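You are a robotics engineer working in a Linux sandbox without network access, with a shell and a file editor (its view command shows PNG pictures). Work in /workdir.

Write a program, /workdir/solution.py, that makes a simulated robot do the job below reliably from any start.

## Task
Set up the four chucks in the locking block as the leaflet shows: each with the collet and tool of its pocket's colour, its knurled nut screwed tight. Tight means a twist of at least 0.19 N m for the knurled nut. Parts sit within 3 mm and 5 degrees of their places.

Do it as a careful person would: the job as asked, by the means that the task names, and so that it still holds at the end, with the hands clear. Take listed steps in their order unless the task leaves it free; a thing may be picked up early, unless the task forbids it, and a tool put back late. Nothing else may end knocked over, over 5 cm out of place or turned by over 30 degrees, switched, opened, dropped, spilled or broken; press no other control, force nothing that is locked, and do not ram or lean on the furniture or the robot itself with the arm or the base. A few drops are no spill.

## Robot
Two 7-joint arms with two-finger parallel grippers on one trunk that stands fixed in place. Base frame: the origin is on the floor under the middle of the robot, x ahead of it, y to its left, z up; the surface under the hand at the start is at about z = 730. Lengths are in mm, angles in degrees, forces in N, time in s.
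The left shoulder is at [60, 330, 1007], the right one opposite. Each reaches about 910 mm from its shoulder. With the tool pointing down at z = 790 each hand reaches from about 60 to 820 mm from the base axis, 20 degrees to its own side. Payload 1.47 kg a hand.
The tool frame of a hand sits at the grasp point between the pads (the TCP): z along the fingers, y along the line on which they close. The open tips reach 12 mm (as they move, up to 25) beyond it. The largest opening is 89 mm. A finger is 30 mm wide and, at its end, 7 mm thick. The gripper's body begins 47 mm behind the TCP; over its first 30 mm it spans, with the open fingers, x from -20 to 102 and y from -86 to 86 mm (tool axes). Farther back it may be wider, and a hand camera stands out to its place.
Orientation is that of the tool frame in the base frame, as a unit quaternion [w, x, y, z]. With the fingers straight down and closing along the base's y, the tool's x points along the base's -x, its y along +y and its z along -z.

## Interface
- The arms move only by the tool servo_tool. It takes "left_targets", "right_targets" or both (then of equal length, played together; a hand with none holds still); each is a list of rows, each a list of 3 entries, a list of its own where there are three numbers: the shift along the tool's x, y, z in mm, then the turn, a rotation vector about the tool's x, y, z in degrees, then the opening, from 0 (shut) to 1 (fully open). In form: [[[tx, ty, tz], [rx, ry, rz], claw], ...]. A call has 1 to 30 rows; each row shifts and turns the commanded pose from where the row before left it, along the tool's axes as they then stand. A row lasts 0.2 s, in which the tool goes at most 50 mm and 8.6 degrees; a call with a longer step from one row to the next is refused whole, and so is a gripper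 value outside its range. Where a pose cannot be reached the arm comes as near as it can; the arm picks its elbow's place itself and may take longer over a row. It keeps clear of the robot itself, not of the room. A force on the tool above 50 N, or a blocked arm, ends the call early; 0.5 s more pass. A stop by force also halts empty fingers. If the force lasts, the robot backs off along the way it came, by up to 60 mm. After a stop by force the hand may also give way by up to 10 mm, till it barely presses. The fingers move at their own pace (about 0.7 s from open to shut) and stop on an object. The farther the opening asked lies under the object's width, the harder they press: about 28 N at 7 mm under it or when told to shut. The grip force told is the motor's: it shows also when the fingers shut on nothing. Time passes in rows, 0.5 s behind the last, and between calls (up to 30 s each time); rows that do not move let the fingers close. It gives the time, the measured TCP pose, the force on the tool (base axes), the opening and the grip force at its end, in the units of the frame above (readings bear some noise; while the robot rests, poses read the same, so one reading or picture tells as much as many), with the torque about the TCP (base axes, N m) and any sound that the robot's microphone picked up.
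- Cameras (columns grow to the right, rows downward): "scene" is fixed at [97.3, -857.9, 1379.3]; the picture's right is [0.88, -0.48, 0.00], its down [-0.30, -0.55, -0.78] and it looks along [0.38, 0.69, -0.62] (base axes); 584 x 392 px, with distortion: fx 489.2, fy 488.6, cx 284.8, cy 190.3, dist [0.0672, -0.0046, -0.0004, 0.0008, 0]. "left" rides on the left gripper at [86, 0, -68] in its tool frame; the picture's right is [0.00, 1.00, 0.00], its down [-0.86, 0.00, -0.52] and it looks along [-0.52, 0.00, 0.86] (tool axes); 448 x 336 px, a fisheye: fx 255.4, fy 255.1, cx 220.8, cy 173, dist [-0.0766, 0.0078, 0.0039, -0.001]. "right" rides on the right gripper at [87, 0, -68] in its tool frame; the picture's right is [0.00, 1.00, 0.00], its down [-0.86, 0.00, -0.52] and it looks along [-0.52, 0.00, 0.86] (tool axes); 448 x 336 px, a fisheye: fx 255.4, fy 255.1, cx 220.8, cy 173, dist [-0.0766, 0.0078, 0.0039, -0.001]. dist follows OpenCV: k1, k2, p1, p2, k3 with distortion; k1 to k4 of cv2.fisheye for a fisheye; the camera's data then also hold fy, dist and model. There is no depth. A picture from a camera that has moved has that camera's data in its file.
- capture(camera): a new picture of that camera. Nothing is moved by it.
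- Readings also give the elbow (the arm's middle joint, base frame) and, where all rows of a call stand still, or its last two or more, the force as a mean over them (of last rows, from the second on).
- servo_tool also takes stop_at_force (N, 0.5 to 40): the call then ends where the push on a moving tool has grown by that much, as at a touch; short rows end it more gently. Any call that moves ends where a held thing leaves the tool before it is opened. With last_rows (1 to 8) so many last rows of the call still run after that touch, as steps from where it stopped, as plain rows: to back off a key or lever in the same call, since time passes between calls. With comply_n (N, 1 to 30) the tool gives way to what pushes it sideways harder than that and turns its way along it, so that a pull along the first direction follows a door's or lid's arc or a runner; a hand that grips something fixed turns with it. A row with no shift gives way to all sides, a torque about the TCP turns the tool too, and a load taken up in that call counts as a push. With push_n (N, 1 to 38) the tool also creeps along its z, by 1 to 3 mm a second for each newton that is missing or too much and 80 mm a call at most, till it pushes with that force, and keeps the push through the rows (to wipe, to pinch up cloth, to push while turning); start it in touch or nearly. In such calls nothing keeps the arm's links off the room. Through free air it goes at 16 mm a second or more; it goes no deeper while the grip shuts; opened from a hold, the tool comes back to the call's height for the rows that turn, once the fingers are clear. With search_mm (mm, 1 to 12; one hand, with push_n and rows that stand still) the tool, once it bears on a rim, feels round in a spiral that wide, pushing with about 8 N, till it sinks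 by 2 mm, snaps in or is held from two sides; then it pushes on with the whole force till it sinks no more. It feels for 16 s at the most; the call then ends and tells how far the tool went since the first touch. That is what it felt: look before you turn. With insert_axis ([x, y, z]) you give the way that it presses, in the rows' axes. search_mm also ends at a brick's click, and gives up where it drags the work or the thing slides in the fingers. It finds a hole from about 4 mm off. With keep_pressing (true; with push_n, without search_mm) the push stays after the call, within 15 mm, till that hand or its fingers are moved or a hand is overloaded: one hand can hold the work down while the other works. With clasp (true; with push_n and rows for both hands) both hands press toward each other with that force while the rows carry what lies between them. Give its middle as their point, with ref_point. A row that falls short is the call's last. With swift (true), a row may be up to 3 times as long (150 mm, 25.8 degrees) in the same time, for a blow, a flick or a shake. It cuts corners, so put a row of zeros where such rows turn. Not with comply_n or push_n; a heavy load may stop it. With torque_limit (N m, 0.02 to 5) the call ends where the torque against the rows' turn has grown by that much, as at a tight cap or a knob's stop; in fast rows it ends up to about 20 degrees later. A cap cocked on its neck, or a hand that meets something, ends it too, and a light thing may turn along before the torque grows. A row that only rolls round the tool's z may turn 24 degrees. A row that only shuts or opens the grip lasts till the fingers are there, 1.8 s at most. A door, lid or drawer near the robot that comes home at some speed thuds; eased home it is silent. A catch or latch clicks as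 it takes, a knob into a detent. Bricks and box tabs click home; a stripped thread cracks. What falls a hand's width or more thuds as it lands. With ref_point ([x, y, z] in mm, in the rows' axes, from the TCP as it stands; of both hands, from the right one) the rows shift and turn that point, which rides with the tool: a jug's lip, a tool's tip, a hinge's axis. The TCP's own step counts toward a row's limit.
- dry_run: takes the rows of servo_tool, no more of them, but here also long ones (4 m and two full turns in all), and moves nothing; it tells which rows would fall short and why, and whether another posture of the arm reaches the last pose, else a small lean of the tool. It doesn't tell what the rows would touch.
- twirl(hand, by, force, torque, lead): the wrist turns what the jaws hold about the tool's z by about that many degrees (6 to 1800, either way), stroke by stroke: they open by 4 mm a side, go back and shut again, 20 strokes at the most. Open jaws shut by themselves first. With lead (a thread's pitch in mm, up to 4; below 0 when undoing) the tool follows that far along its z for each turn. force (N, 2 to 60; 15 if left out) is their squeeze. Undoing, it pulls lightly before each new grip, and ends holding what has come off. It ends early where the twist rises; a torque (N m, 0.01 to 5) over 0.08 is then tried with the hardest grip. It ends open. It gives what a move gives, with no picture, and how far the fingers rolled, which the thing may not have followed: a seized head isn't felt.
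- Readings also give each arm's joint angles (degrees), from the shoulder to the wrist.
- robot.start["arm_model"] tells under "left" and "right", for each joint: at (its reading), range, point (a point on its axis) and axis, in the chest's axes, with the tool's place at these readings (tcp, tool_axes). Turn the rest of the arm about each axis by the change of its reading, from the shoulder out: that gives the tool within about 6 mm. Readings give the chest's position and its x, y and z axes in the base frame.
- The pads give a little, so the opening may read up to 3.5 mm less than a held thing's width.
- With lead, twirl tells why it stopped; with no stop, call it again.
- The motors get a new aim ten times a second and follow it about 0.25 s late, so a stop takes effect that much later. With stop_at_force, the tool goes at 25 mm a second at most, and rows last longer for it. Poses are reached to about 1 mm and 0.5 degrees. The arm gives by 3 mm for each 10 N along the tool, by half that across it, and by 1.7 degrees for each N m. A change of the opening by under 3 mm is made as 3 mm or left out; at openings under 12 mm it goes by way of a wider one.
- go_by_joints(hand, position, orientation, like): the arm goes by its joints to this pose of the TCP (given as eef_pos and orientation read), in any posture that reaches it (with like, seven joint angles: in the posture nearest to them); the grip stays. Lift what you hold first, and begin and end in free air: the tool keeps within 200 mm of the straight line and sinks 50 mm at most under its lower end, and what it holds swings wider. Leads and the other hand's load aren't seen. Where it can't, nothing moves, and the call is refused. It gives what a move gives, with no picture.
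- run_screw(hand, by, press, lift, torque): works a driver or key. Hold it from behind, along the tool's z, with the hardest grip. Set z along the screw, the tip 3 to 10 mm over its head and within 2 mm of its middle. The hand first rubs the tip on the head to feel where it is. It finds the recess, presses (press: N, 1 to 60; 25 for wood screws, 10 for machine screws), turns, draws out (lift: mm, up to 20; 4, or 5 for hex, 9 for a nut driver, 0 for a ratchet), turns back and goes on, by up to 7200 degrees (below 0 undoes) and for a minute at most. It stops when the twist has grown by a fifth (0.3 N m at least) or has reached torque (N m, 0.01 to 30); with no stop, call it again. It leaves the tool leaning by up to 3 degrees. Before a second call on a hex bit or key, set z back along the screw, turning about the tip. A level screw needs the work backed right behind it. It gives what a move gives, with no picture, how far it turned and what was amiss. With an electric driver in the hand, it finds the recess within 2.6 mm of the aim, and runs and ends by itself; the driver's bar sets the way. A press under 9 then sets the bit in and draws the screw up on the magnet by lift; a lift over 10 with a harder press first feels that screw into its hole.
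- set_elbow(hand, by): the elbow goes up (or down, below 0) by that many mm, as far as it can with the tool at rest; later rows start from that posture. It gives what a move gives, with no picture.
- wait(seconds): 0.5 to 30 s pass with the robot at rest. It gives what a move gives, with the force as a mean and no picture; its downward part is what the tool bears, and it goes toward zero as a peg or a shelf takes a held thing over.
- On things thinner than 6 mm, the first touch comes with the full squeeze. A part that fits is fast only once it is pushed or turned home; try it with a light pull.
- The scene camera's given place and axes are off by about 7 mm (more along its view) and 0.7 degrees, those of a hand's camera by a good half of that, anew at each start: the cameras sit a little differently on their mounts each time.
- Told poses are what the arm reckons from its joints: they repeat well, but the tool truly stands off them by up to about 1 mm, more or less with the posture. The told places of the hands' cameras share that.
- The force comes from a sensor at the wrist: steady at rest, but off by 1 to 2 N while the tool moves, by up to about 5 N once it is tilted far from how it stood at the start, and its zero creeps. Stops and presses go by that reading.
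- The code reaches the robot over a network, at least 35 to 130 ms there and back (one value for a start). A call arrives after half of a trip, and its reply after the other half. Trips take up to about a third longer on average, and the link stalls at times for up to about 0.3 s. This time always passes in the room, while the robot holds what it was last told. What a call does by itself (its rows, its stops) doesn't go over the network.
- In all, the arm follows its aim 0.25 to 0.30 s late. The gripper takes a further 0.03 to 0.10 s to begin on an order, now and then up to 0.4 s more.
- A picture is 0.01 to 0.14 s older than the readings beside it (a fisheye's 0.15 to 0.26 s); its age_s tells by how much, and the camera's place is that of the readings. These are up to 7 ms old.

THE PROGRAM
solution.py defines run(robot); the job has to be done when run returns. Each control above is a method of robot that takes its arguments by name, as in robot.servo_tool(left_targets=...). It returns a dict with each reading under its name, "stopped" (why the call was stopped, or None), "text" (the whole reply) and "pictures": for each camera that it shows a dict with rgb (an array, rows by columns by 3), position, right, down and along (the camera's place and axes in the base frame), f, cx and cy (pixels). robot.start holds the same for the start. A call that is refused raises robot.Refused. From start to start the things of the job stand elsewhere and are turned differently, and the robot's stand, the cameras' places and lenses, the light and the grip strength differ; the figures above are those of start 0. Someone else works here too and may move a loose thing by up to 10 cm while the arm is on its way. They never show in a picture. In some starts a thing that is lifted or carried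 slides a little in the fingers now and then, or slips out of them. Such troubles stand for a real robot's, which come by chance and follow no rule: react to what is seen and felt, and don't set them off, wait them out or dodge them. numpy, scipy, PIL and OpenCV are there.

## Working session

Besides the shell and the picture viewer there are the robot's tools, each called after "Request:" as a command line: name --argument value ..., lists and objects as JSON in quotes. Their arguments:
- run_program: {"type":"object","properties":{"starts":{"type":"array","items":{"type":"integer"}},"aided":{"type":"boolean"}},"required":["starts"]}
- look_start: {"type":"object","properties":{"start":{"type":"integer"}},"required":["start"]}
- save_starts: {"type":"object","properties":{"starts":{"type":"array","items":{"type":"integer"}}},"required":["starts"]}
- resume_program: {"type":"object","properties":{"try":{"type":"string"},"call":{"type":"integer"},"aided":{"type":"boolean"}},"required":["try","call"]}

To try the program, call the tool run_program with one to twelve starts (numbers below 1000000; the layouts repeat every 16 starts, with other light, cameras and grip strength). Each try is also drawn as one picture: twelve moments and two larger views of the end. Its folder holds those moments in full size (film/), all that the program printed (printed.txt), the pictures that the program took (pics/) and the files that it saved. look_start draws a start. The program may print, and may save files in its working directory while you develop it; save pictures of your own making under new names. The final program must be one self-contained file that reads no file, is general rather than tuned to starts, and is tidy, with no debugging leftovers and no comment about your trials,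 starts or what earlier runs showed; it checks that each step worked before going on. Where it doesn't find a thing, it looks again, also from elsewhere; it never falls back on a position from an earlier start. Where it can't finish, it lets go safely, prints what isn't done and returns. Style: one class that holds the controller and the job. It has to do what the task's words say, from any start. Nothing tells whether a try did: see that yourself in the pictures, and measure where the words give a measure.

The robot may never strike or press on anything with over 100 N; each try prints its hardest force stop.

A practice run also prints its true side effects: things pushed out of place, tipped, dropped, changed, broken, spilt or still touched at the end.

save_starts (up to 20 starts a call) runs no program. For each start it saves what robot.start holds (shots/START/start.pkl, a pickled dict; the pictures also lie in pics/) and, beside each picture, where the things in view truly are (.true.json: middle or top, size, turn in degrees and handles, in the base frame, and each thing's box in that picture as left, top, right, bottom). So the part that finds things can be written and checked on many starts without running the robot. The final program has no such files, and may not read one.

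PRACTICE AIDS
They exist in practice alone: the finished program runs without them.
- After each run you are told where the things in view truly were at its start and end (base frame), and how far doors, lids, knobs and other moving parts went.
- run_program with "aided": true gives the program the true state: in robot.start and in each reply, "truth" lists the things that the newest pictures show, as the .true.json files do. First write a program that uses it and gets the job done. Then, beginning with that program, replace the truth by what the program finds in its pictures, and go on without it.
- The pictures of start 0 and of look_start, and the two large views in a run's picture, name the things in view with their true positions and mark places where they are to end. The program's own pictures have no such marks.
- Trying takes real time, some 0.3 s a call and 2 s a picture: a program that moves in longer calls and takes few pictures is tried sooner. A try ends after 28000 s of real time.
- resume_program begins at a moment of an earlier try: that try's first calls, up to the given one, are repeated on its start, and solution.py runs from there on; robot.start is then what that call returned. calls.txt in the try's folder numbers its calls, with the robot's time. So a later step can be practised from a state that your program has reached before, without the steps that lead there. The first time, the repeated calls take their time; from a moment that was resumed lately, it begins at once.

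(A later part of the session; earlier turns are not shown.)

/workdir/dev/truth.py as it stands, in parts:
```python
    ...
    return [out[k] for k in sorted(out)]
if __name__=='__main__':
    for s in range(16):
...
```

View /workdir/dev/sheet0.png

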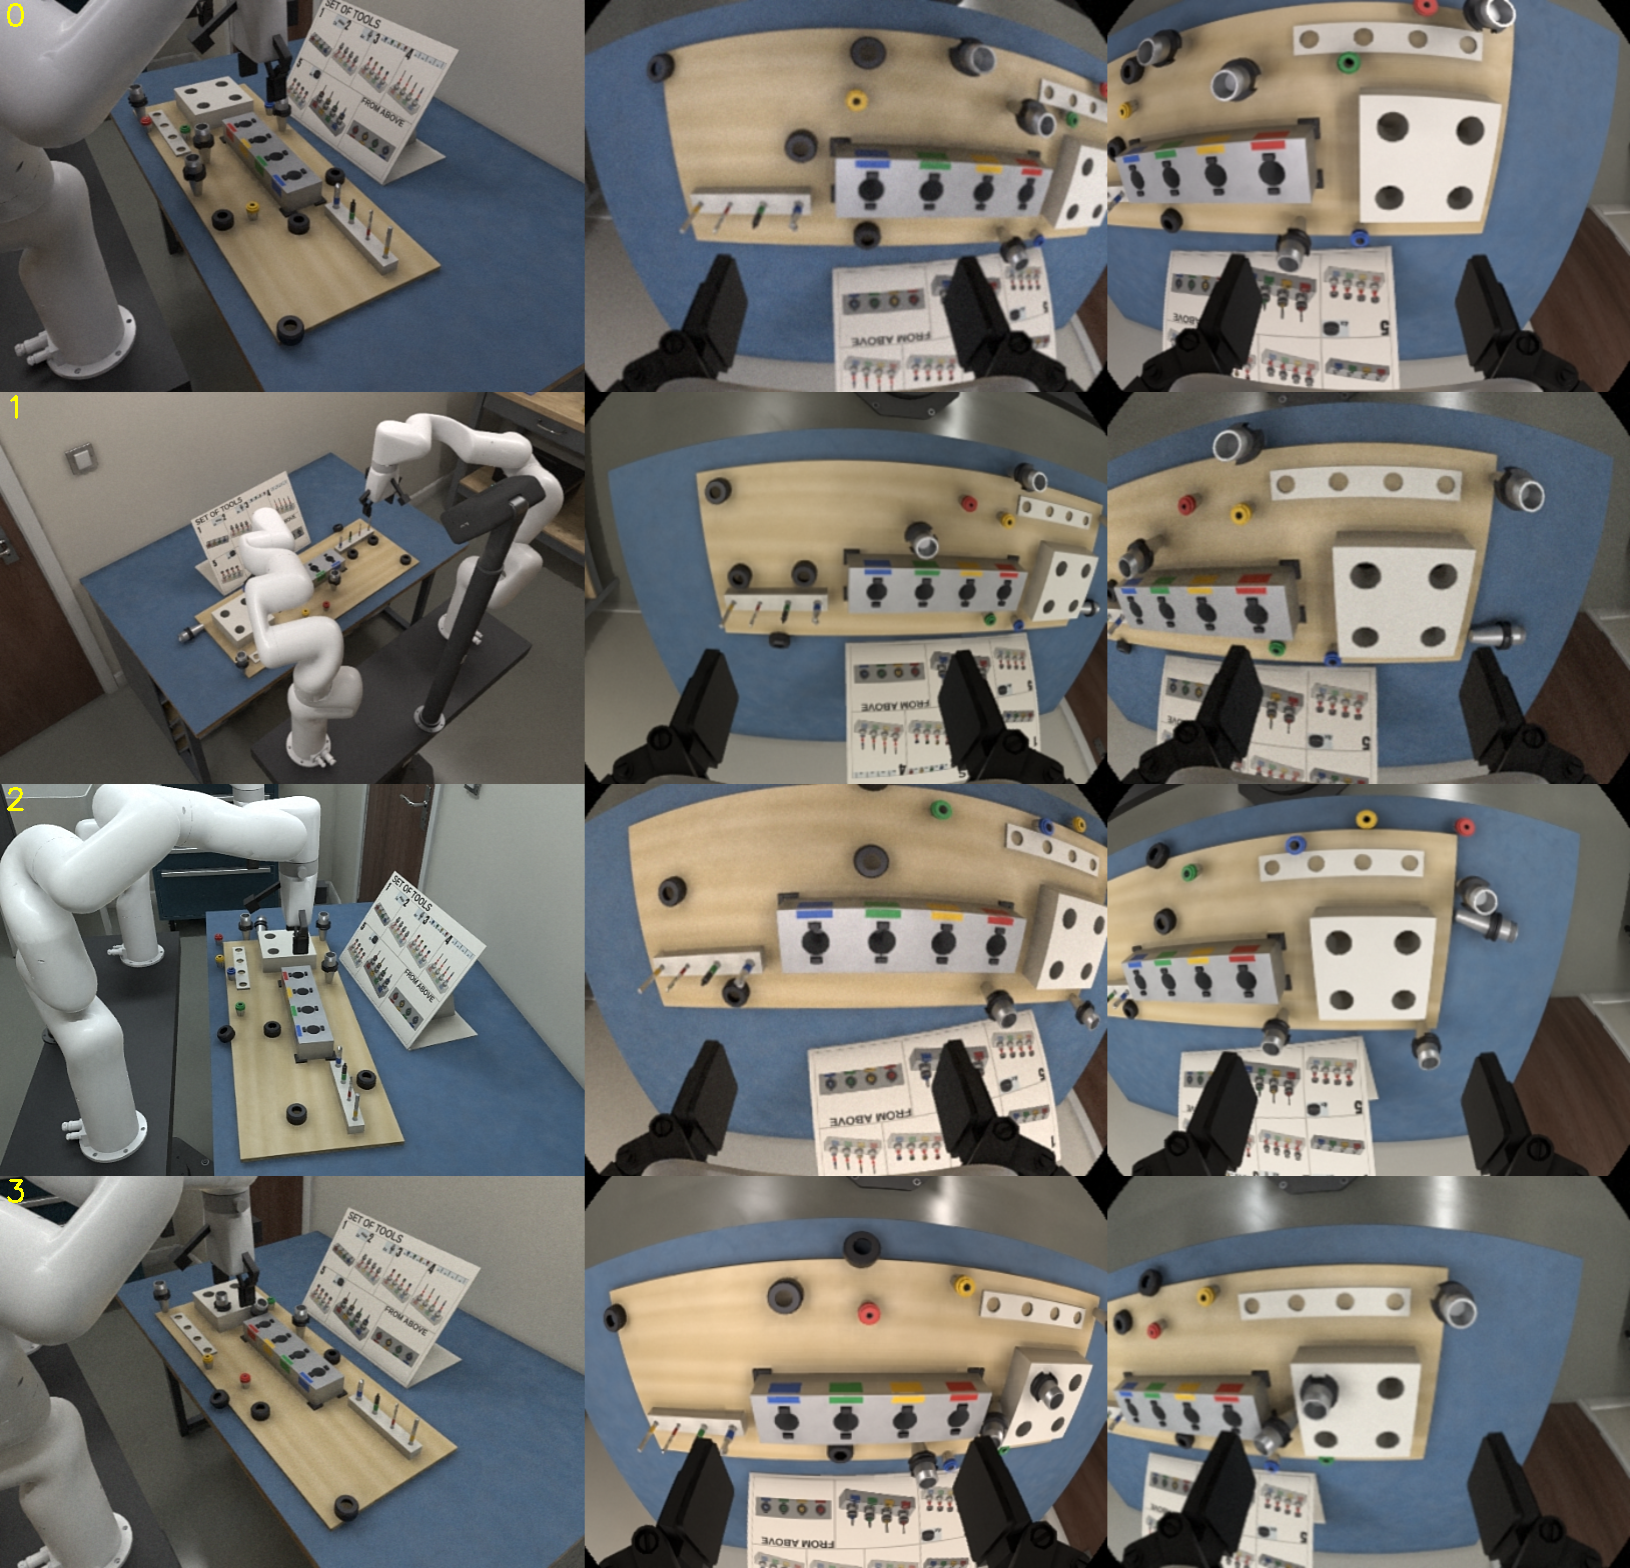

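View /workdir/dev/sheet1.png

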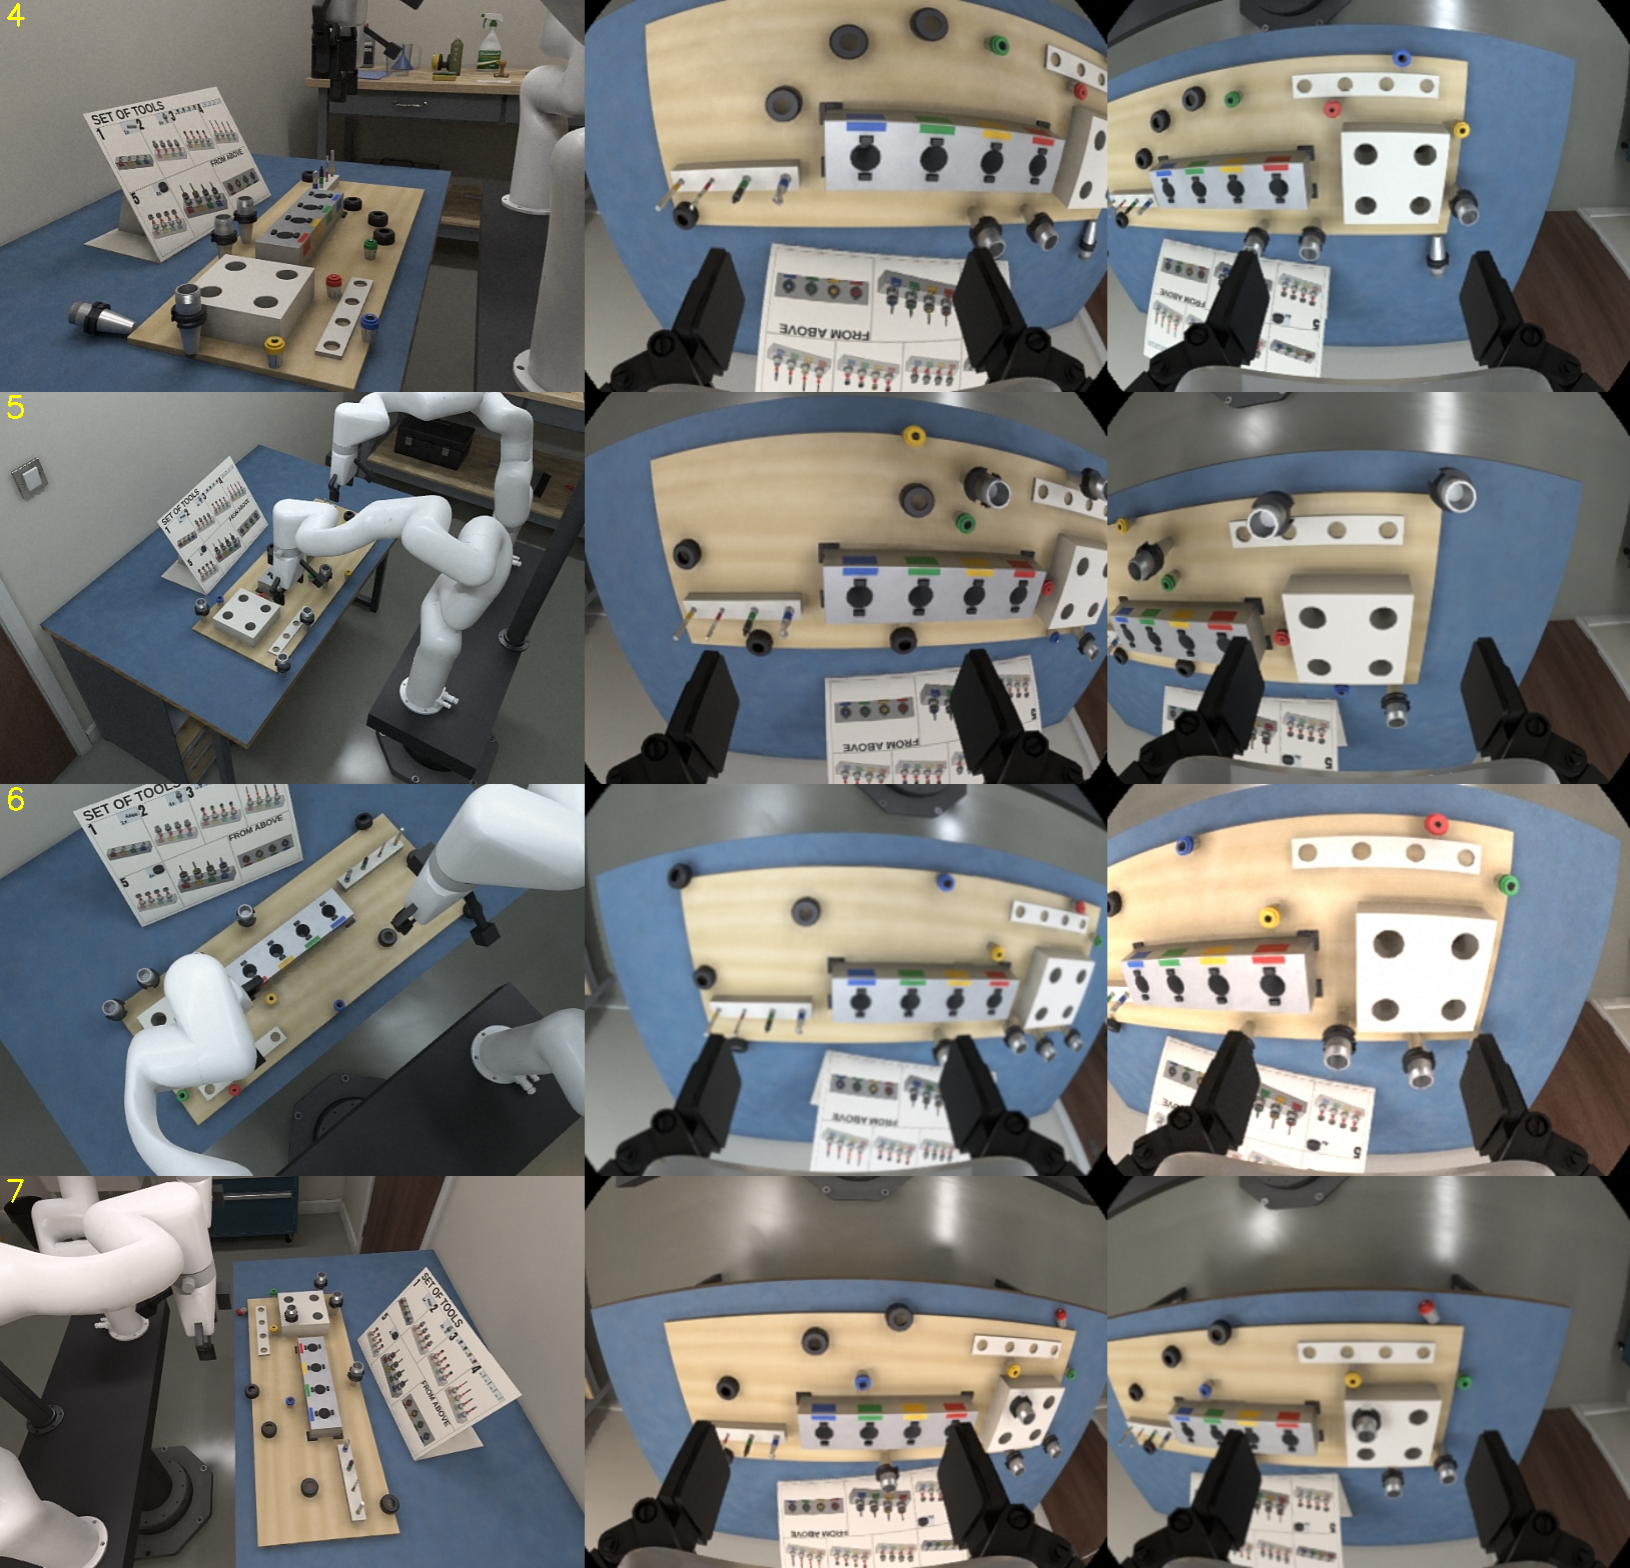

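View /workdir/dev/sheet2.png

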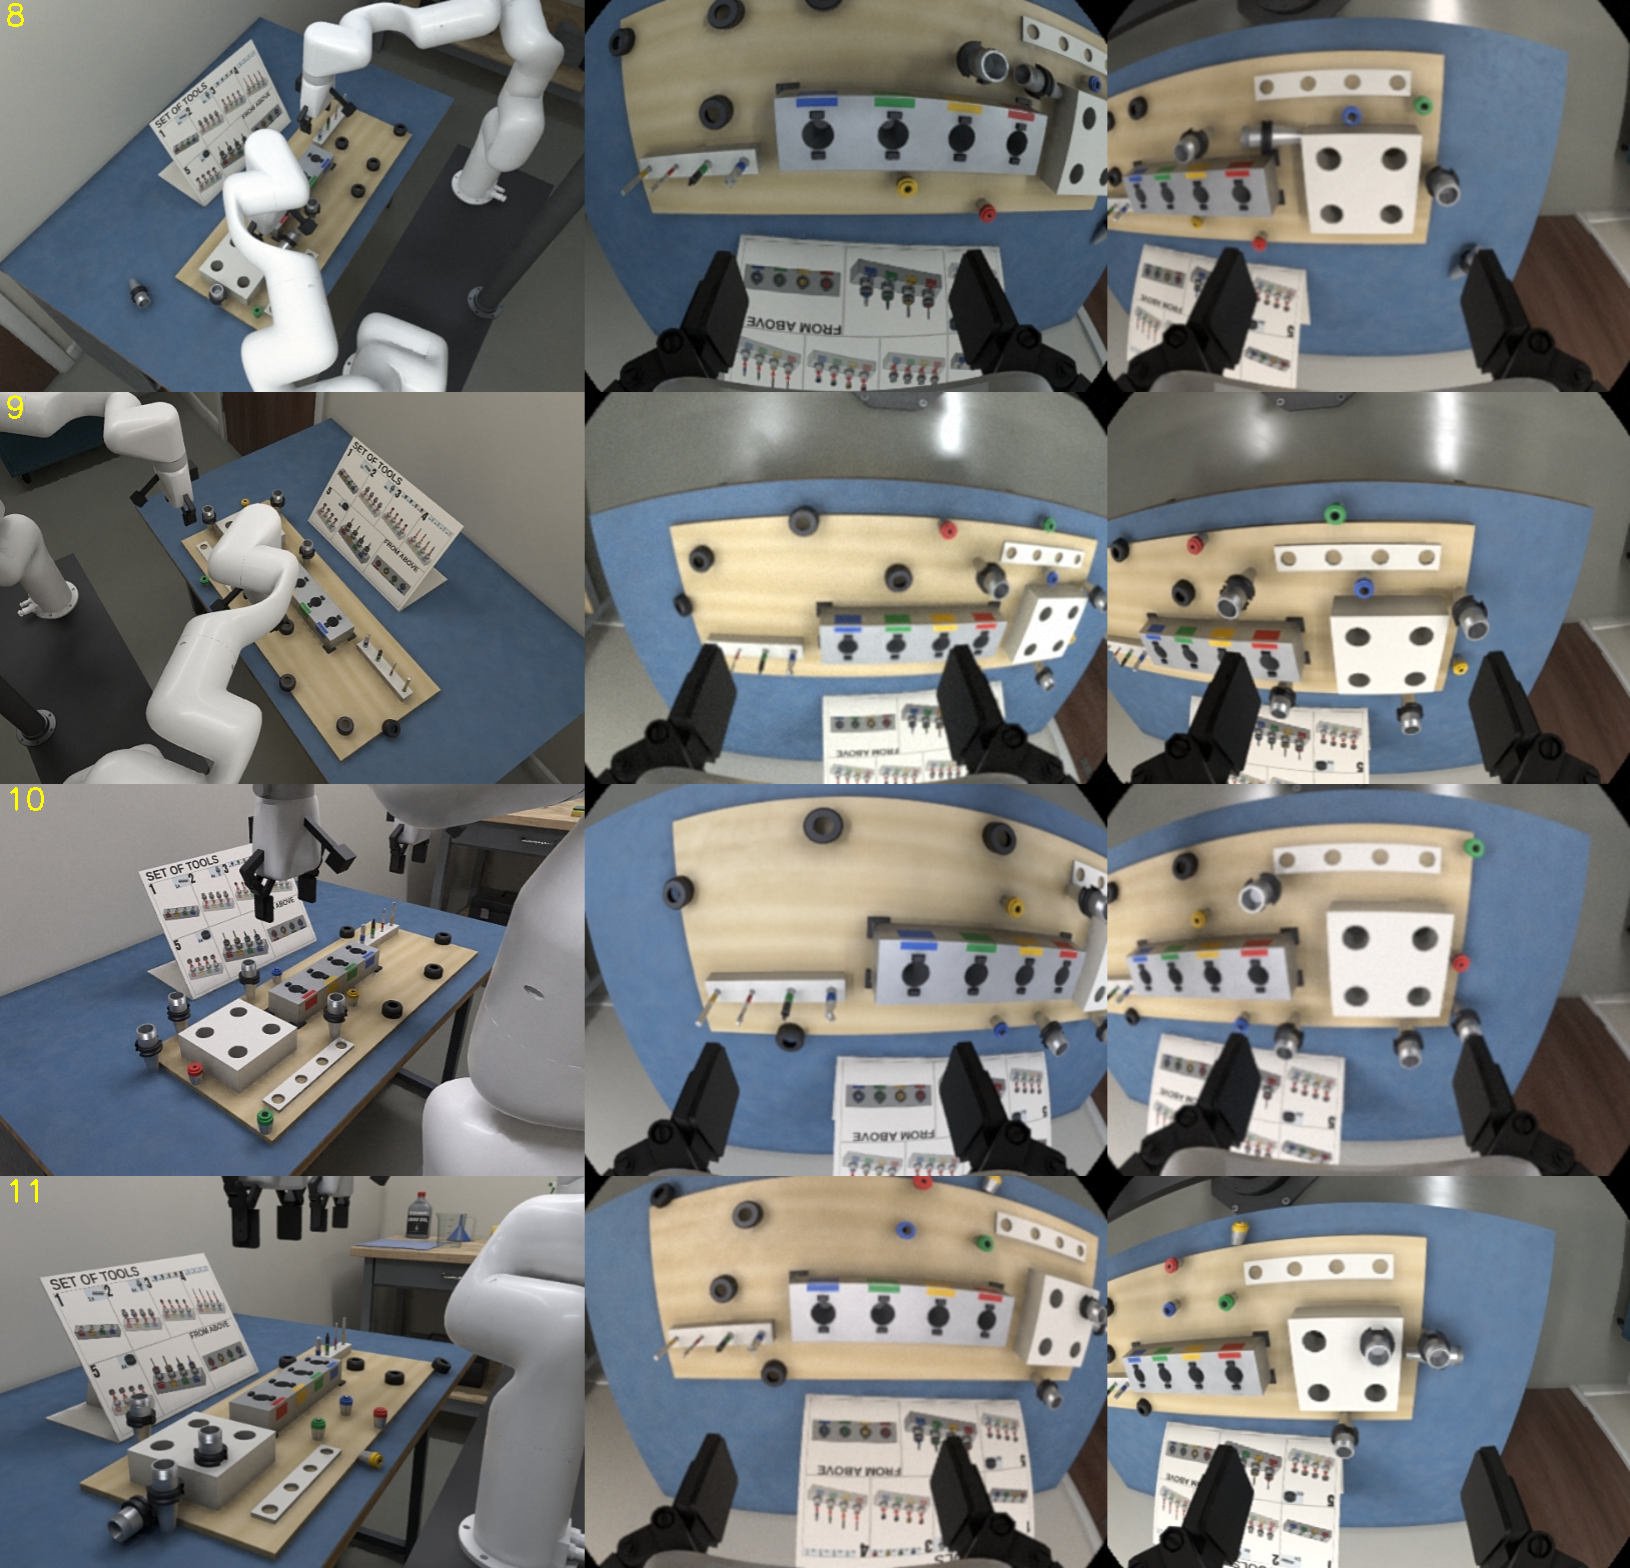

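View /workdir/dev/sheet3.png

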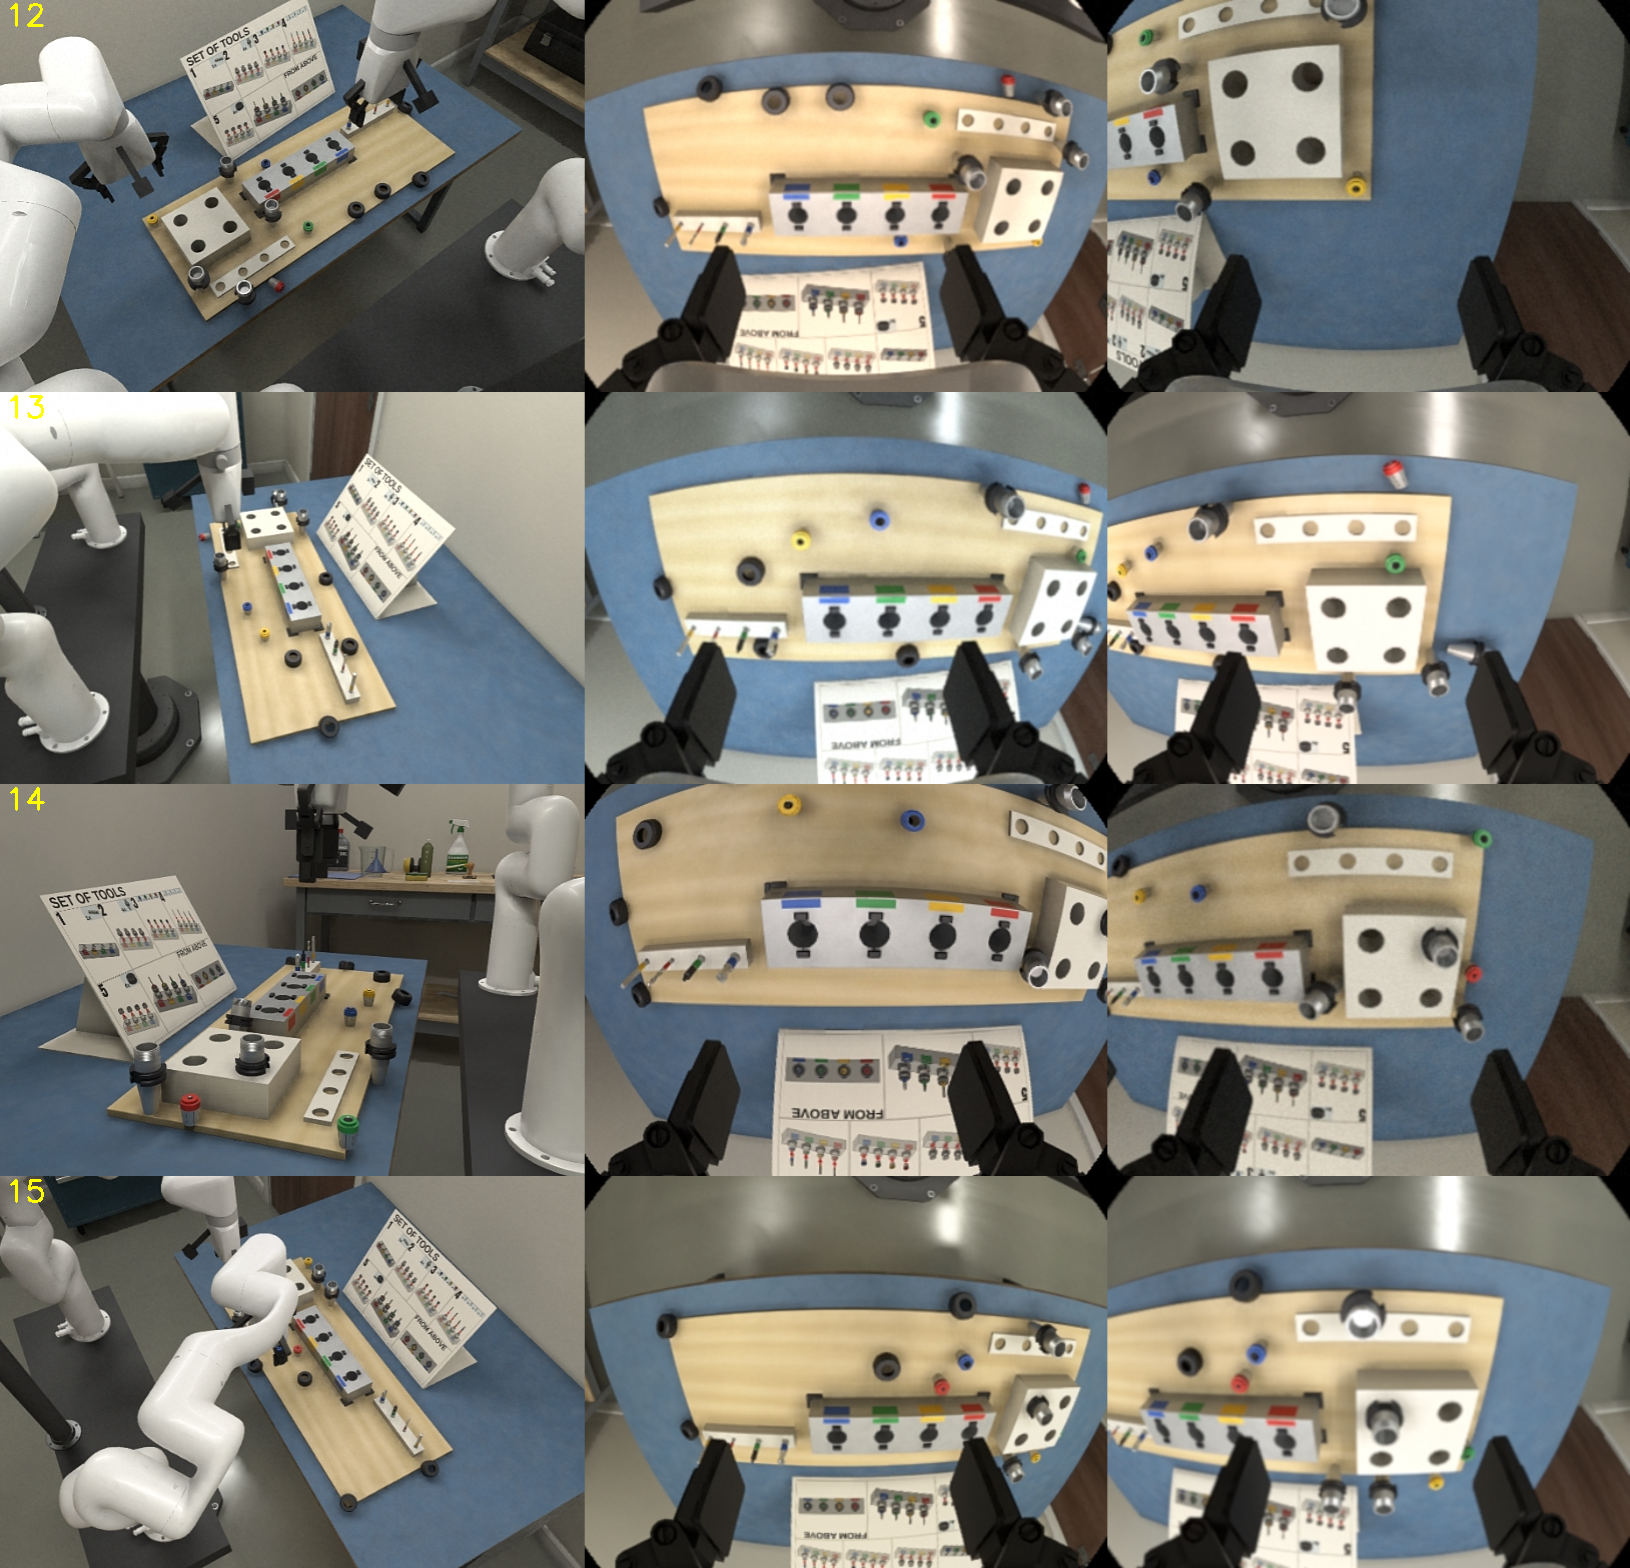

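```bash
cd /workdir; cat > dev/cam.py <<'E'
import numpy as np, cv2, pickle, json
from PIL import Image
def load_start(s): return pickle.load(open(f'/workdir/shots/{s}/start.pkl','rb'))
def load_pic(path):
    p=json.load(open(path.replace('.png','.json')))
    for k in ('position','right','down','along','dist'): p[k]=np.array(p[k],float)
    p['rgb']=np.array(Image.open(path).convert('RGB'))
    return p
def Rc(p): return np.array([p['right'],p['down'],p['along']],float)
def project(p,X):
    X=np.asarray(X,float); c=(X-p['position'])@Rc(p).T
    d=p['dist']
    if p['model']=='fisheye':
        r=np.hypot(c[...,0],c[...,1])+1e-12; t=np.arctan2(r,c[...,2]); t2=t*t
        td=t*(1+t2*(d[0]+t2*(d[1]+t2*(d[2]+t2*d[3]))))
        x=c[...,0]/r*td; y=c[...,1]/r*td
    else:
        a=c[...,0]/c[...,2]; b=c[...,1]/c[...,2]; r2=a*a+b*b
        k=1+r2*(d[0]+r2*(d[1]+r2*d[4]))
        x=a*k+2*d[2]*a*b+d[3]*(r2+2*a*a); y=b*k+d[2]*(r2+2*b*b)+2*d[3]*a*b
    return np.stack([x*p['f']+p['cx'],y*p['fy']+p['cy']],-1)
def ray(p,uv):
    uv=np.asarray(uv,float); x=(uv[...,0]-p['cx'])/p['f']; y=(uv[...,1]-p['cy'])/p['fy']; d=p['dist']
    if p['model']=='fisheye':
        td=np.hypot(x,y)+1e-12; t=td.copy()
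        for _ in range(12):
            t2=t*t; t=td/(1+t2*(d[0]+t2*(d[1]+t2*(d[2]+t2*d[3]))))
        c=np.stack([x/td*np.sin(t),y/td*np.sin(t),np.cos(t)],-1)
    else:
        a,b=x.copy(),y.copy()
        for _ in range(12):
            r2=a*a+b*b; k=1+r2*(d[0]+r2*(d[1]+r2*d[4]))
            a=(x-2*d[2]*a*b-d[3]*(r2+2*a*a))/k; b=(y-d[2]*(r2+2*b*b)-2*d[3]*a*b)/k
        c=np.stack([a,b,np.ones_like(a)],-1); c/=np.linalg.norm(c,axis=-1,keepdims=True)
    return c@Rc(p)
def on_z(p,uv,z):
    r=ray(p,uv); return p['position']+r*((z-p['position'][2])/r[...,2])[...,None]
def ortho(p,x0,x1,y0,y1,z,res=1.0):
    xs=np.arange(x1,x0,-res); ys=np.arange(y1,y0,-res)
    X,Y=np.meshgrid(xs,ys,indexing='ij')
    uv=project(p,np.stack([X,Y,np.full_like(X,z)],-1)).astype(np.float32)
    return cv2.remap(p['rgb'],uv[...,0],uv[...,1],cv2.INTER_CUBIC)
E
cd dev; python3 -c "
from cam import *
d=load_start(0); p=d['pictures']['scene']
print(on_z(p,np.array([[385,183],[445,156],[440,266],[301,333]]),730))
p=d['pictures']['right']
print(on_z(p,np.array([[213,230],[390,212]]),730))
p=d['pictures']['left']
print(on_z(p,np.array([[55,215],[243,212]]),730))
im=d['pictures']['scene']['rgb'][0:200,270:470]
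cv2.imwrite('t.png',cv2.resize(im,None,fx=4,fy=4,interpolation=cv2.INTER_CUBIC)[:,:,::-1])
"
```

```text
[[ 692.8908711  -220.44246572  730.        ]
 [ 878.03073481 -204.2209549   730.        ]
 [ 627.67388401 -460.73514037  730.        ]
 [ 340.43208301 -464.79038532  730.        ]]
[[ 681.71136134 -231.21231372  730.        ]
 [ 658.39243963  191.77726993  730.        ]]
[[ 673.38955618 -230.27258975  730.        ]
 [ 644.72277441  183.14140658  730.        ]]
```

View /workdir/dev/t.png

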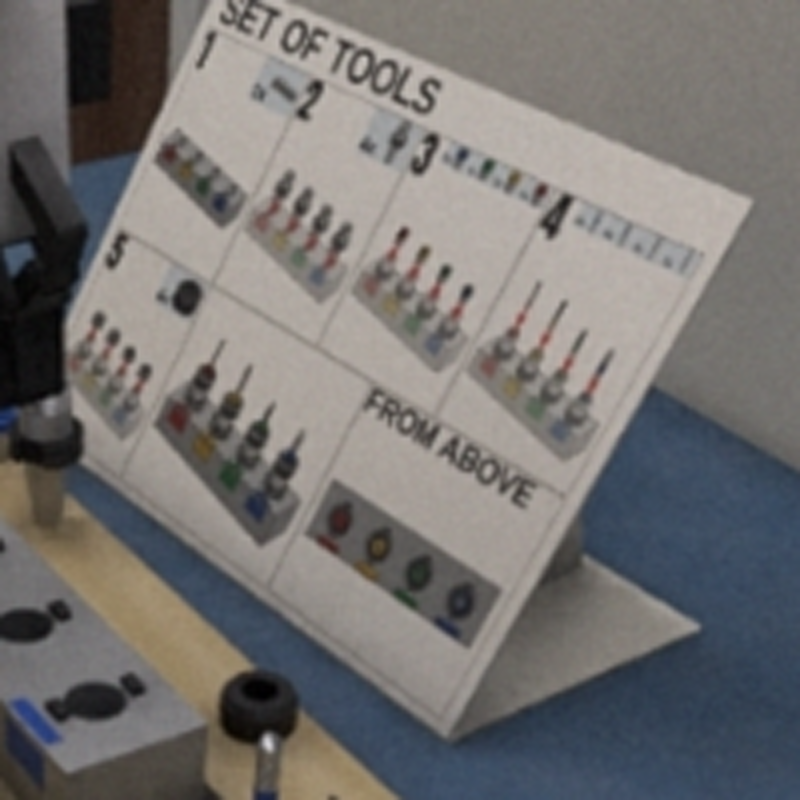

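```bash
cd /workdir; cat > dev/xlib.py <<'E'
import numpy as np, cv2, time, pickle
from scipy.spatial.transform import Rotation as Rot
def qR(q): return Rot.from_quat([q[1],q[2],q[3],q[0]]).as_matrix()
def Rq(R):
    q=Rot.from_matrix(R).as_quat(); return [float(q[3]),float(q[0]),float(q[1]),float(q[2])]
def rz(a): return Rot.from_euler('z',a,degrees=True).as_matrix()
def ry(a): return Rot.from_euler('y',a,degrees=True).as_matrix()
def rx(a): return Rot.from_euler('x',a,degrees=True).as_matrix()
DOWN=np.diag([-1.,1,-1])
def down(yaw=0,pitch=0,roll=0): return rz(yaw)@ry(-pitch)@rx(roll)@DOWN
CAM=np.array([86.5,0,-68.])
class X:
    def __init__(s,robot):
        s.r=robot; s.st=dict(robot.start); s.claw={h:min(1,s.st[h+'_width']/88.8) for h in('left','right')}
    def upd(s,r,show=False):
        s.st.update(r); s.last=r
        if r.get('stopped') or show: print('   STOP:',r.get('stopped'))
        return r
    def pose(s,h): return np.array(s.st[h+'_eef_pos'],float),qR(s.st[h+'_orientation'])
    def rep(s,h,tag=''):
        p,R=s.pose(h); e=Rot.from_matrix(R@DOWN.T).as_euler('ZYX',degrees=True)
        print(f"{tag:14s} t={s.st['time_s']:.1f} p={np.round(p,1)} ypr={np.round(e,1)} F={s.st[h+'_contact_force']} T={s.st[h+'_ft_torque']} w={s.st[h+'_width']} g={s.st[h+'_grip_force']} J={s.st[h+'_joint angles']}")
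    def rows(s,p0,R0,p,R,claw,step=45,ang=8):
        rv=Rot.from_matrix(R0.T@R).as_rotvec(degrees=True); d=np.asarray(p,float)-p0
        n=int(max(1,np.ceil(np.linalg.norm(d)/step),np.ceil(np.linalg.norm(rv)/ang)))
        out=[]
        for i in range(n):
            Ri=R0@Rot.from_rotvec(rv*i/n,degrees=True).as_matrix()
            out.append([(Ri.T@d/n).tolist(),(rv/n).tolist(),claw])
        return out
    def servo(s,h,rows,**k):
        for i in range(0,len(rows),30):
            r=s.upd(s.r.servo_tool(**{h+'_targets':rows[i:i+30]},**k))
            if r.get('stopped'): break
        return r
    def move(s,h,p,R=None,claw=None,step=45,ang=8,**k):
        p0,R0=s.pose(h)
        if claw is not None: s.claw[h]=claw
        return s.servo(h,s.rows(p0,R0,p,R0 if R is None else R,s.claw[h],step,ang),**k)
    def by(s,h,d,**k): return s.move(h,s.pose(h)[0]+np.array(d,float),**k)
    def grip(s,h,c):
        s.claw[h]=c; return s.servo(h,[[[0,0,0],[0,0,0],c]])
    def cap(s,h):
        r=s.r.capture(camera=h); return r['pictures'][h]
    def look(s,h,pt,dist,yaw=0,pitch=0):
        R=down(yaw,pitch); al=R@np.array([-0.52,0,0.857])
        s.move(h,np.array(pt)-al*dist-R@CAM,R); return s.cap(h)
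E
cat > dev/mk.sh <<'E'
#!/bin/bash
cat /workdir/dev/xlib.py /workdir/dev/$1 > /workdir/solution.py
E
chmod +x dev/mk.sh
cat > dev/e1.py <<'E'
def run(robot):
    x=X(robot)
    x.move('left',[400,330,1050]); x.rep('left'); print(x.last['text']); print(list(x.last.keys()), list(x.last.get('pictures',{})))
    h='right'
    x.look(h,[735,-15,865],300,5,34); x.rep(h)
    for y in (130,30,-70,-160):
        x.look(h,[760-0.085*y,y,920],150,5,30); x.rep(h)
    x.look(h,[715,-15,900],200,5,30)
    for y in (-130,0,120):
        x.look(h,[700-0.085*y,y,800],170,5,12); x.rep(h)
    x.move(h,[450,0,1000],down())
    x.look(h,[480,-40,790],170,0,-15); x.rep(h)
    x.move(h,[450,-300,1000],down())
    x.look(h,[529,-350,790],170,0,20); x.rep(h)
    print(x.last['text']); print(list(x.last.keys()))
E
dev/mk.sh e1.py
```

```text
(no output)
```

Request:
run_program --starts '[0]' --aided true

```text
start 0: the program ran to its end; ended at 28 s after 25 calls; force stops 0; side effects: none; picture: runs/003_start0/film.png
truly, at the start (base frame, mm): collet chuck middle [378.0, 18.0, 788.0], turned -18.0 degrees; red collet middle [304.0, 209.0, 759.0], turned 66.0 degrees; twist drill middle [529.0, -375.0, 788.0], turned -90.0 degrees; collet chuck middle [306.0, 266.0, 788.0], turned 93.0 degrees; yellow collet middle [387.0, -202.0, 759.0], turned 56.0 degrees; reamer middle [529.0, -425.0, 789.0], turned -90.0 degrees; collet chuck middle [320.0, -81.0, 788.0], turned 142.0 degrees; green collet middle [373.0, 130.0, 759.0], turned -14.0 degrees; edge finder middle [529.0, -325.0, 781.0], turned -90.0 degrees; collet chuck middle [591.0, 55.0, 788.0], turned 125.0 degrees; blue collet middle [601.0, 140.0, 759.0], turned 23.0 degrees; spot drill middle [529.0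, -275.0, 783.0], turned -90.0 degrees; knurled nut middle [330.0, -189.0, 753.0], turned 13.0 degrees; knurled nut middle [591.0, -179.0, 753.0], turned -54.0 degrees; knurled nut middle [321.0, -466.0, 753.0], turned -29.0 degrees; knurled nut middle [450.0, -269.0, 753.0], turned 124.0 degrees
truly, at the end (base frame, mm): collet chuck middle [378.0, 18.0, 788.0], turned -18.0 degrees; red collet middle [304.0, 209.0, 759.0], turned 66.0 degrees; twist drill middle [529.0, -375.0, 788.0], turned -90.0 degrees; collet chuck middle [306.0, 266.0, 788.0], turned 93.0 degrees; yellow collet middle [387.0, -202.0, 759.0], turned 56.0 degrees; reamer middle [529.0, -425.0, 789.0], turned -90.0 degrees; collet chuck middle [320.0, -81.0, 788.0], turned 142.0 degrees; green collet middle [373.0, 130.0, 759.0], turned -14.0 degrees; edge finder middle [529.0, -325.0, 781.0], turned -90.0 degrees; collet chuck middle [591.0, 55.0, 788.0], turned 125.0 degrees; blue collet middle [601.0, 140.0, 759.0], turned 23.0 degrees; spot drill middle [529.0, -275.0, 783.0], turned -90.0 degrees; knurled nut middle [330.0, -189.0, 753.0], turned 13.0 degrees; knurled nut middle [591.0, -179.0, 753.0], turned -54.0 degrees; knurled nut middle [321.0, -466.0, 753.0], turned -29.0 degrees; knurled nut middle [450.0, -269.0, 753.0], turned 124.0 degrees
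3, -0.1, 1.3] T=[0.0, 0.02, 0.01] w=88.8 g=0.0 J=[51.3, 46.1, -33.6, 66.4, 14.5, 45.5, -160.2]
               t=10.3 p=[743.5 -70.6 977.8] ypr=[  4.8 -30.1   0.1] F=[0.0, -0.3, 1.5] T=[0.01, 0.05, 0.01] w=88.8 g=0.1 J=[46.1, 36.4, -31.7, 81.4, 13.9, 38.0, -169.2]
               t=11.9 p=[ 751.  -162.3  976.2] ypr=[  5.1 -30.   -0.3] F=[-0.1, -0.7, 1.4] T=[0.04, 0.04, 0.04] w=88.8 g=0.1 J=[27.2, 28.7, -15.4, 89.6, 3.3, 33.0, -171.8]
               t=15.9 p=[ 691.8 -131.6  875.2] ypr=[  5.1 -11.8   0.2] F=[0.1, -0.2, 0.5] T=[0.01, 0.01, 0.01] w=88.8 g=0.1 J=[27.8, 34.7, -12.3, 88.4, 6.0, 46.0, -170.4]
               t=17.3 p=[683.2  -2.6 874.8] ypr=[  4.9 -11.9  -0.2] F=[-0.1, -0.6, 0.6] T=[0.03, -0.03, 0.0] w=88.8 g=0.0 J=[37.3, 44.5, -12.5, 72.0, 4.7, 53.4, -158.2]
               t=19.5 p=[670.7 119.1 875.5] ypr=[  5.1 -11.8   0.1] F=[-0.3, -0.2, 0.6] T=[0.02, -0.06, 0.0] w=88.8 g=0.1 J=[41.0, 66.9, -9.8, 31.3, 2.8, 72.0, -147.8]
               t=23.6 p=[498.3 -39.8 865.4] ypr=[ 0.1 14.9 -0.2] F=[0.5, 1.0, -1.0] T=[-0.12, 0.15, 0.05] w=88.8 g=0.1 J=[42.1, 27.3, -13.9, 96.6, 14.1, 70.9, -157.5]
               t=27.3 p=[ 500.8 -350.4  864.3] ypr=[ -0.1 -19.9  -0.1] F=[-0.1, 0.1, 0.8] T=[-0.04, 0.0, -0.02] w=88.8 g=0.0 J=[31.0, -6.8, -35.2, 149.9, -9.0, 16.0, -176.3]
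time_s: 27.3
left_eef_pos: [399.4, 329.7, 1050.0]
left_orientation: [0.0, 0.001, 1.0, 0.0]
left_contact_force: [0.1, 0.1, 0.6]
left_ft_torque: [-0.01, 0.01, 0.0]
left_width: 88.8
left_grip_force: 0.0
left_joint angles: [30.1, -30.2, -23.4, 128.8, -11.8, 79.6, -168.3]
left_elbow: [-20.9, 401.1, 1283.9]
right_eef_pos: [500.8, -350.4, 864.3]
right_orientation: [0.173, 0.001, 0.985, -0.001]
right_contact_force: [-0.1, 0.1, 0.8]
right_ft_torque: [-0.04, 0.0, -0.02]
right_width: 88.8
right_grip_force: 0.0
right_joint angles: [31.0, -6.8, -35.2, 149.9, -9.0, 16.0, -176.3]
right_elbow: [82.0, -352.1, 1303.1]
right joints allow a turn about the tool's z of: [360.0, 0.0]
chest position: [-0.2, -0.2, 1007.0]
chest axes: [[1.0, 0.0, 0.0001], [0.0, 1.0, 0.0001], [-0.0001, -0.0001, 1.0]]
['stopped', 'text', 'time_s', 'left_eef_pos', 'left_orientation', 'left_contact_force', 'left_ft_torque', 'left_width', 'left_grip_force', 'left_joint angles', 'left_elbow', 'right_eef_pos', 'right_orientation', 'right_contact_force', 'right_ft_torque', 'right_width', 'right_grip_force', 'right_joint angles', 'right_elbow', "right joints allow a turn about the tool's z of", 'chest position', 'chest axes', 'truth', 'pictures']
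```

```bash
cd /workdir/runs/003_start0; ls . pics film; head -c 1800 printed.txt; cat calls.txt | cut -c1-150 | head -30; cd /workdir; cat > dev/mont.py <<'E'
import sys,cv2,numpy as np,glob
def mont(files,out,cols=3,scale=1.0,crop=None):
    ims=[]
    for f in files:
        im=cv2.imread(f)
        if crop: im=im[crop[1]:crop[3],crop[0]:crop[2]]
        im=cv2.resize(im,None,fx=scale,fy=scale,interpolation=cv2.INTER_CUBIC)
        cv2.putText(im,f.split('/')[-1][:-4],(3,14),0,0.5,(0,255,255),1)
        ims.append(im)
    H=max(i.shape[0] for i in ims);W=max(i.shape[1] for i in ims)
    rows=(len(ims)+cols-1)//cols
    M=np.zeros((rows*H,cols*W,3),np.uint8)
    for k,i in enumerate(ims): M[k//cols*H:k//cols*H+i.shape[0],k%cols*W:k%cols*W+i.shape[1]]=i
    cv2.imwrite(out,M)
if __name__=='__main__':
    import argparse
    a=argparse.ArgumentParser(); a.add_argument('files',nargs='+'); a.add_argument('-c',type=int,default=3); a.add_argument('-s',type=float,default=1); a.add_argument('-k',type=int,nargs=4); a.add_argument('-o',default='/workdir/dev/t.png')
    a=a.parse_args(); mont(a.files,a.o,a.c,a.s,a.k)
E
```

```text
.:
calls.txt
film
film.png
pics
printed.txt
solution.py

film:
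00_0s.png
01_0s.png
02_7s.png
03_7s.png
04_12s.png
05_12s.png
06_17s.png
07_17s.png
08_24s.png
09_24s.png
10_28s.png
11_28s.png

pics:
000_left.json
000_left.png
000_right.json
000_right.png
000_scene.json
000_scene.png
003_right.json
003_right.png
006_right.json
006_right.png
008_right.json
008_right.png
010_right.json
010_right.png
013_right.json
013_right.png
015_right.json
015_right.png
017_right.json
017_right.png
020_right.json
020_right.png
022_right.json
022_right.png
026_right.json
026_right.png
029_right.json
029_right.png
               t=1.7 p=[ 399.5  330.5 1049.9] ypr=[-0.1 -0.  -0.1] F=[0.0, -0.2, -0.1] T=[0.02, -0.02, -0.01] w=88.8 g=0.0 J=[30.1, -30.3, -23.6, 128.9, -11.7, 79.5, -168.5]
time_s: 1.7
left_eef_pos: [399.5, 330.5, 1049.9]
left_orientation: [0.0, 0.001, 1.0, -0.001]
left_contact_force: [0.0, -0.2, -0.1]
left_ft_torque: [0.02, -0.02, -0.01]
left_width: 88.8
left_grip_force: 0.0
left_joint angles: [30.1, -30.3, -23.6, 128.9, -11.7, 79.5, -168.5]
left_elbow: [-21.0, 401.0, 1284.0]
right_eef_pos: [409.7, -215.0, 1032.7]
right_orientation: [0.001, 0.001, 1.0, 0.0]
right_contact_force: [0.3, -0.1, -0.1]
right_ft_torque: [0.02, 0.03, -0.01]
right_width: 88.8
right_grip_force: 0.0
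right_joint angles: [79.1, -35.4, -47.3, 126.2, -25.6, 80.5, -137.8]
right_elbow: [71.2, -476.0, 1266.0]
left joints allow a turn about the tool's z of: [70.0, -360.0]
chest position: [-0.1, -0.1, 1007.0]
chest axes: [[1.0, 0.0001, 0.0], [-0.0001, 1.0, 0.0001], [0.0, -0.0001, 1.0]]
['stopped', 'text', 'time_s', 'left_eef_pos', 'left_orientation', 'left_contact_force', 'left_ft_torque', 'left_width', 'left_grip_force', 'left_joint angles', 'left_elbow', 'right_eef_pos', 'right_orientation', 'right_contact_force', 'right_ft_torque', 'right_width', 'right_grip_force', 'right_joint angles', 'right_elbow', "left joints allow a turn about the tool's z of", 'chest position', 'chest axes', 'truth', 'pictures'] []
               t=4.3 p=[572.3 -30.3 984.3] ypr=[  5.4 -34.1  -0.1] F=[-0.5, -0.4, 1.7] T=[0.0, 0.03, 0.03] w=88.8 g=0.0 J=[87.4, 9.9, -56.0, 119.8, -17.8, 25.3, -137.3]
               t=6.5 p=[723.8 123.8 975.6] ypr=[  4.7 -29.9   0. ] F=[-0.4, -0.6, 1.5] T=[0.03, 0.01, 0.04] w=88.8 g=0.1 J=[45.2, 66.7, -30.5, 25.1, 12.8, 65.1, -148.8]
               t=8.1 p=[733.7  29.8 976.1] ypr=[  4.9 -30.1   0.21 1.7 s servo_tool
2 4.3 s servo_tool
3 4.5 s capture
4 6.5 s servo_tool
5 6.7 s capture
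6 8.1 s servo_tool
7 8.2 s capture
8 10.3 s servo_tool
9 10.4 s capture
10 11.9 s servo_tool
11 12.0 s capture
12 13.5 s servo_tool
13 13.6 s capture
14 15.9 s servo_tool
15 16.0 s capture
16 17.3 s servo_tool
17 17.4 s capture
18 19.5 s servo_tool
19 19.6 s capture
20 22.1 s servo_tool
21 23.6 s servo_tool
22 23.8 s capture
23 25.9 s servo_tool
24 27.3 s servo_tool
25 27.5 s capture
```

```bash
cd /workdir/runs/003_start0; python3 ../../dev/mont.py pics/0{06,08,10,13,22,20}_right.png -c 3 -s 1.45; python3 -c "
import cv2
im=cv2.imread('/workdir/dev/t.png'); cv2.imwrite('/workdir/dev/t.png',im[::-1,::-1])"; python3 ../../dev/mont.py pics/0{26,29}_right.png -c 2 -s 2 -o ../../dev/t2.png
```

```text
(no output)
```

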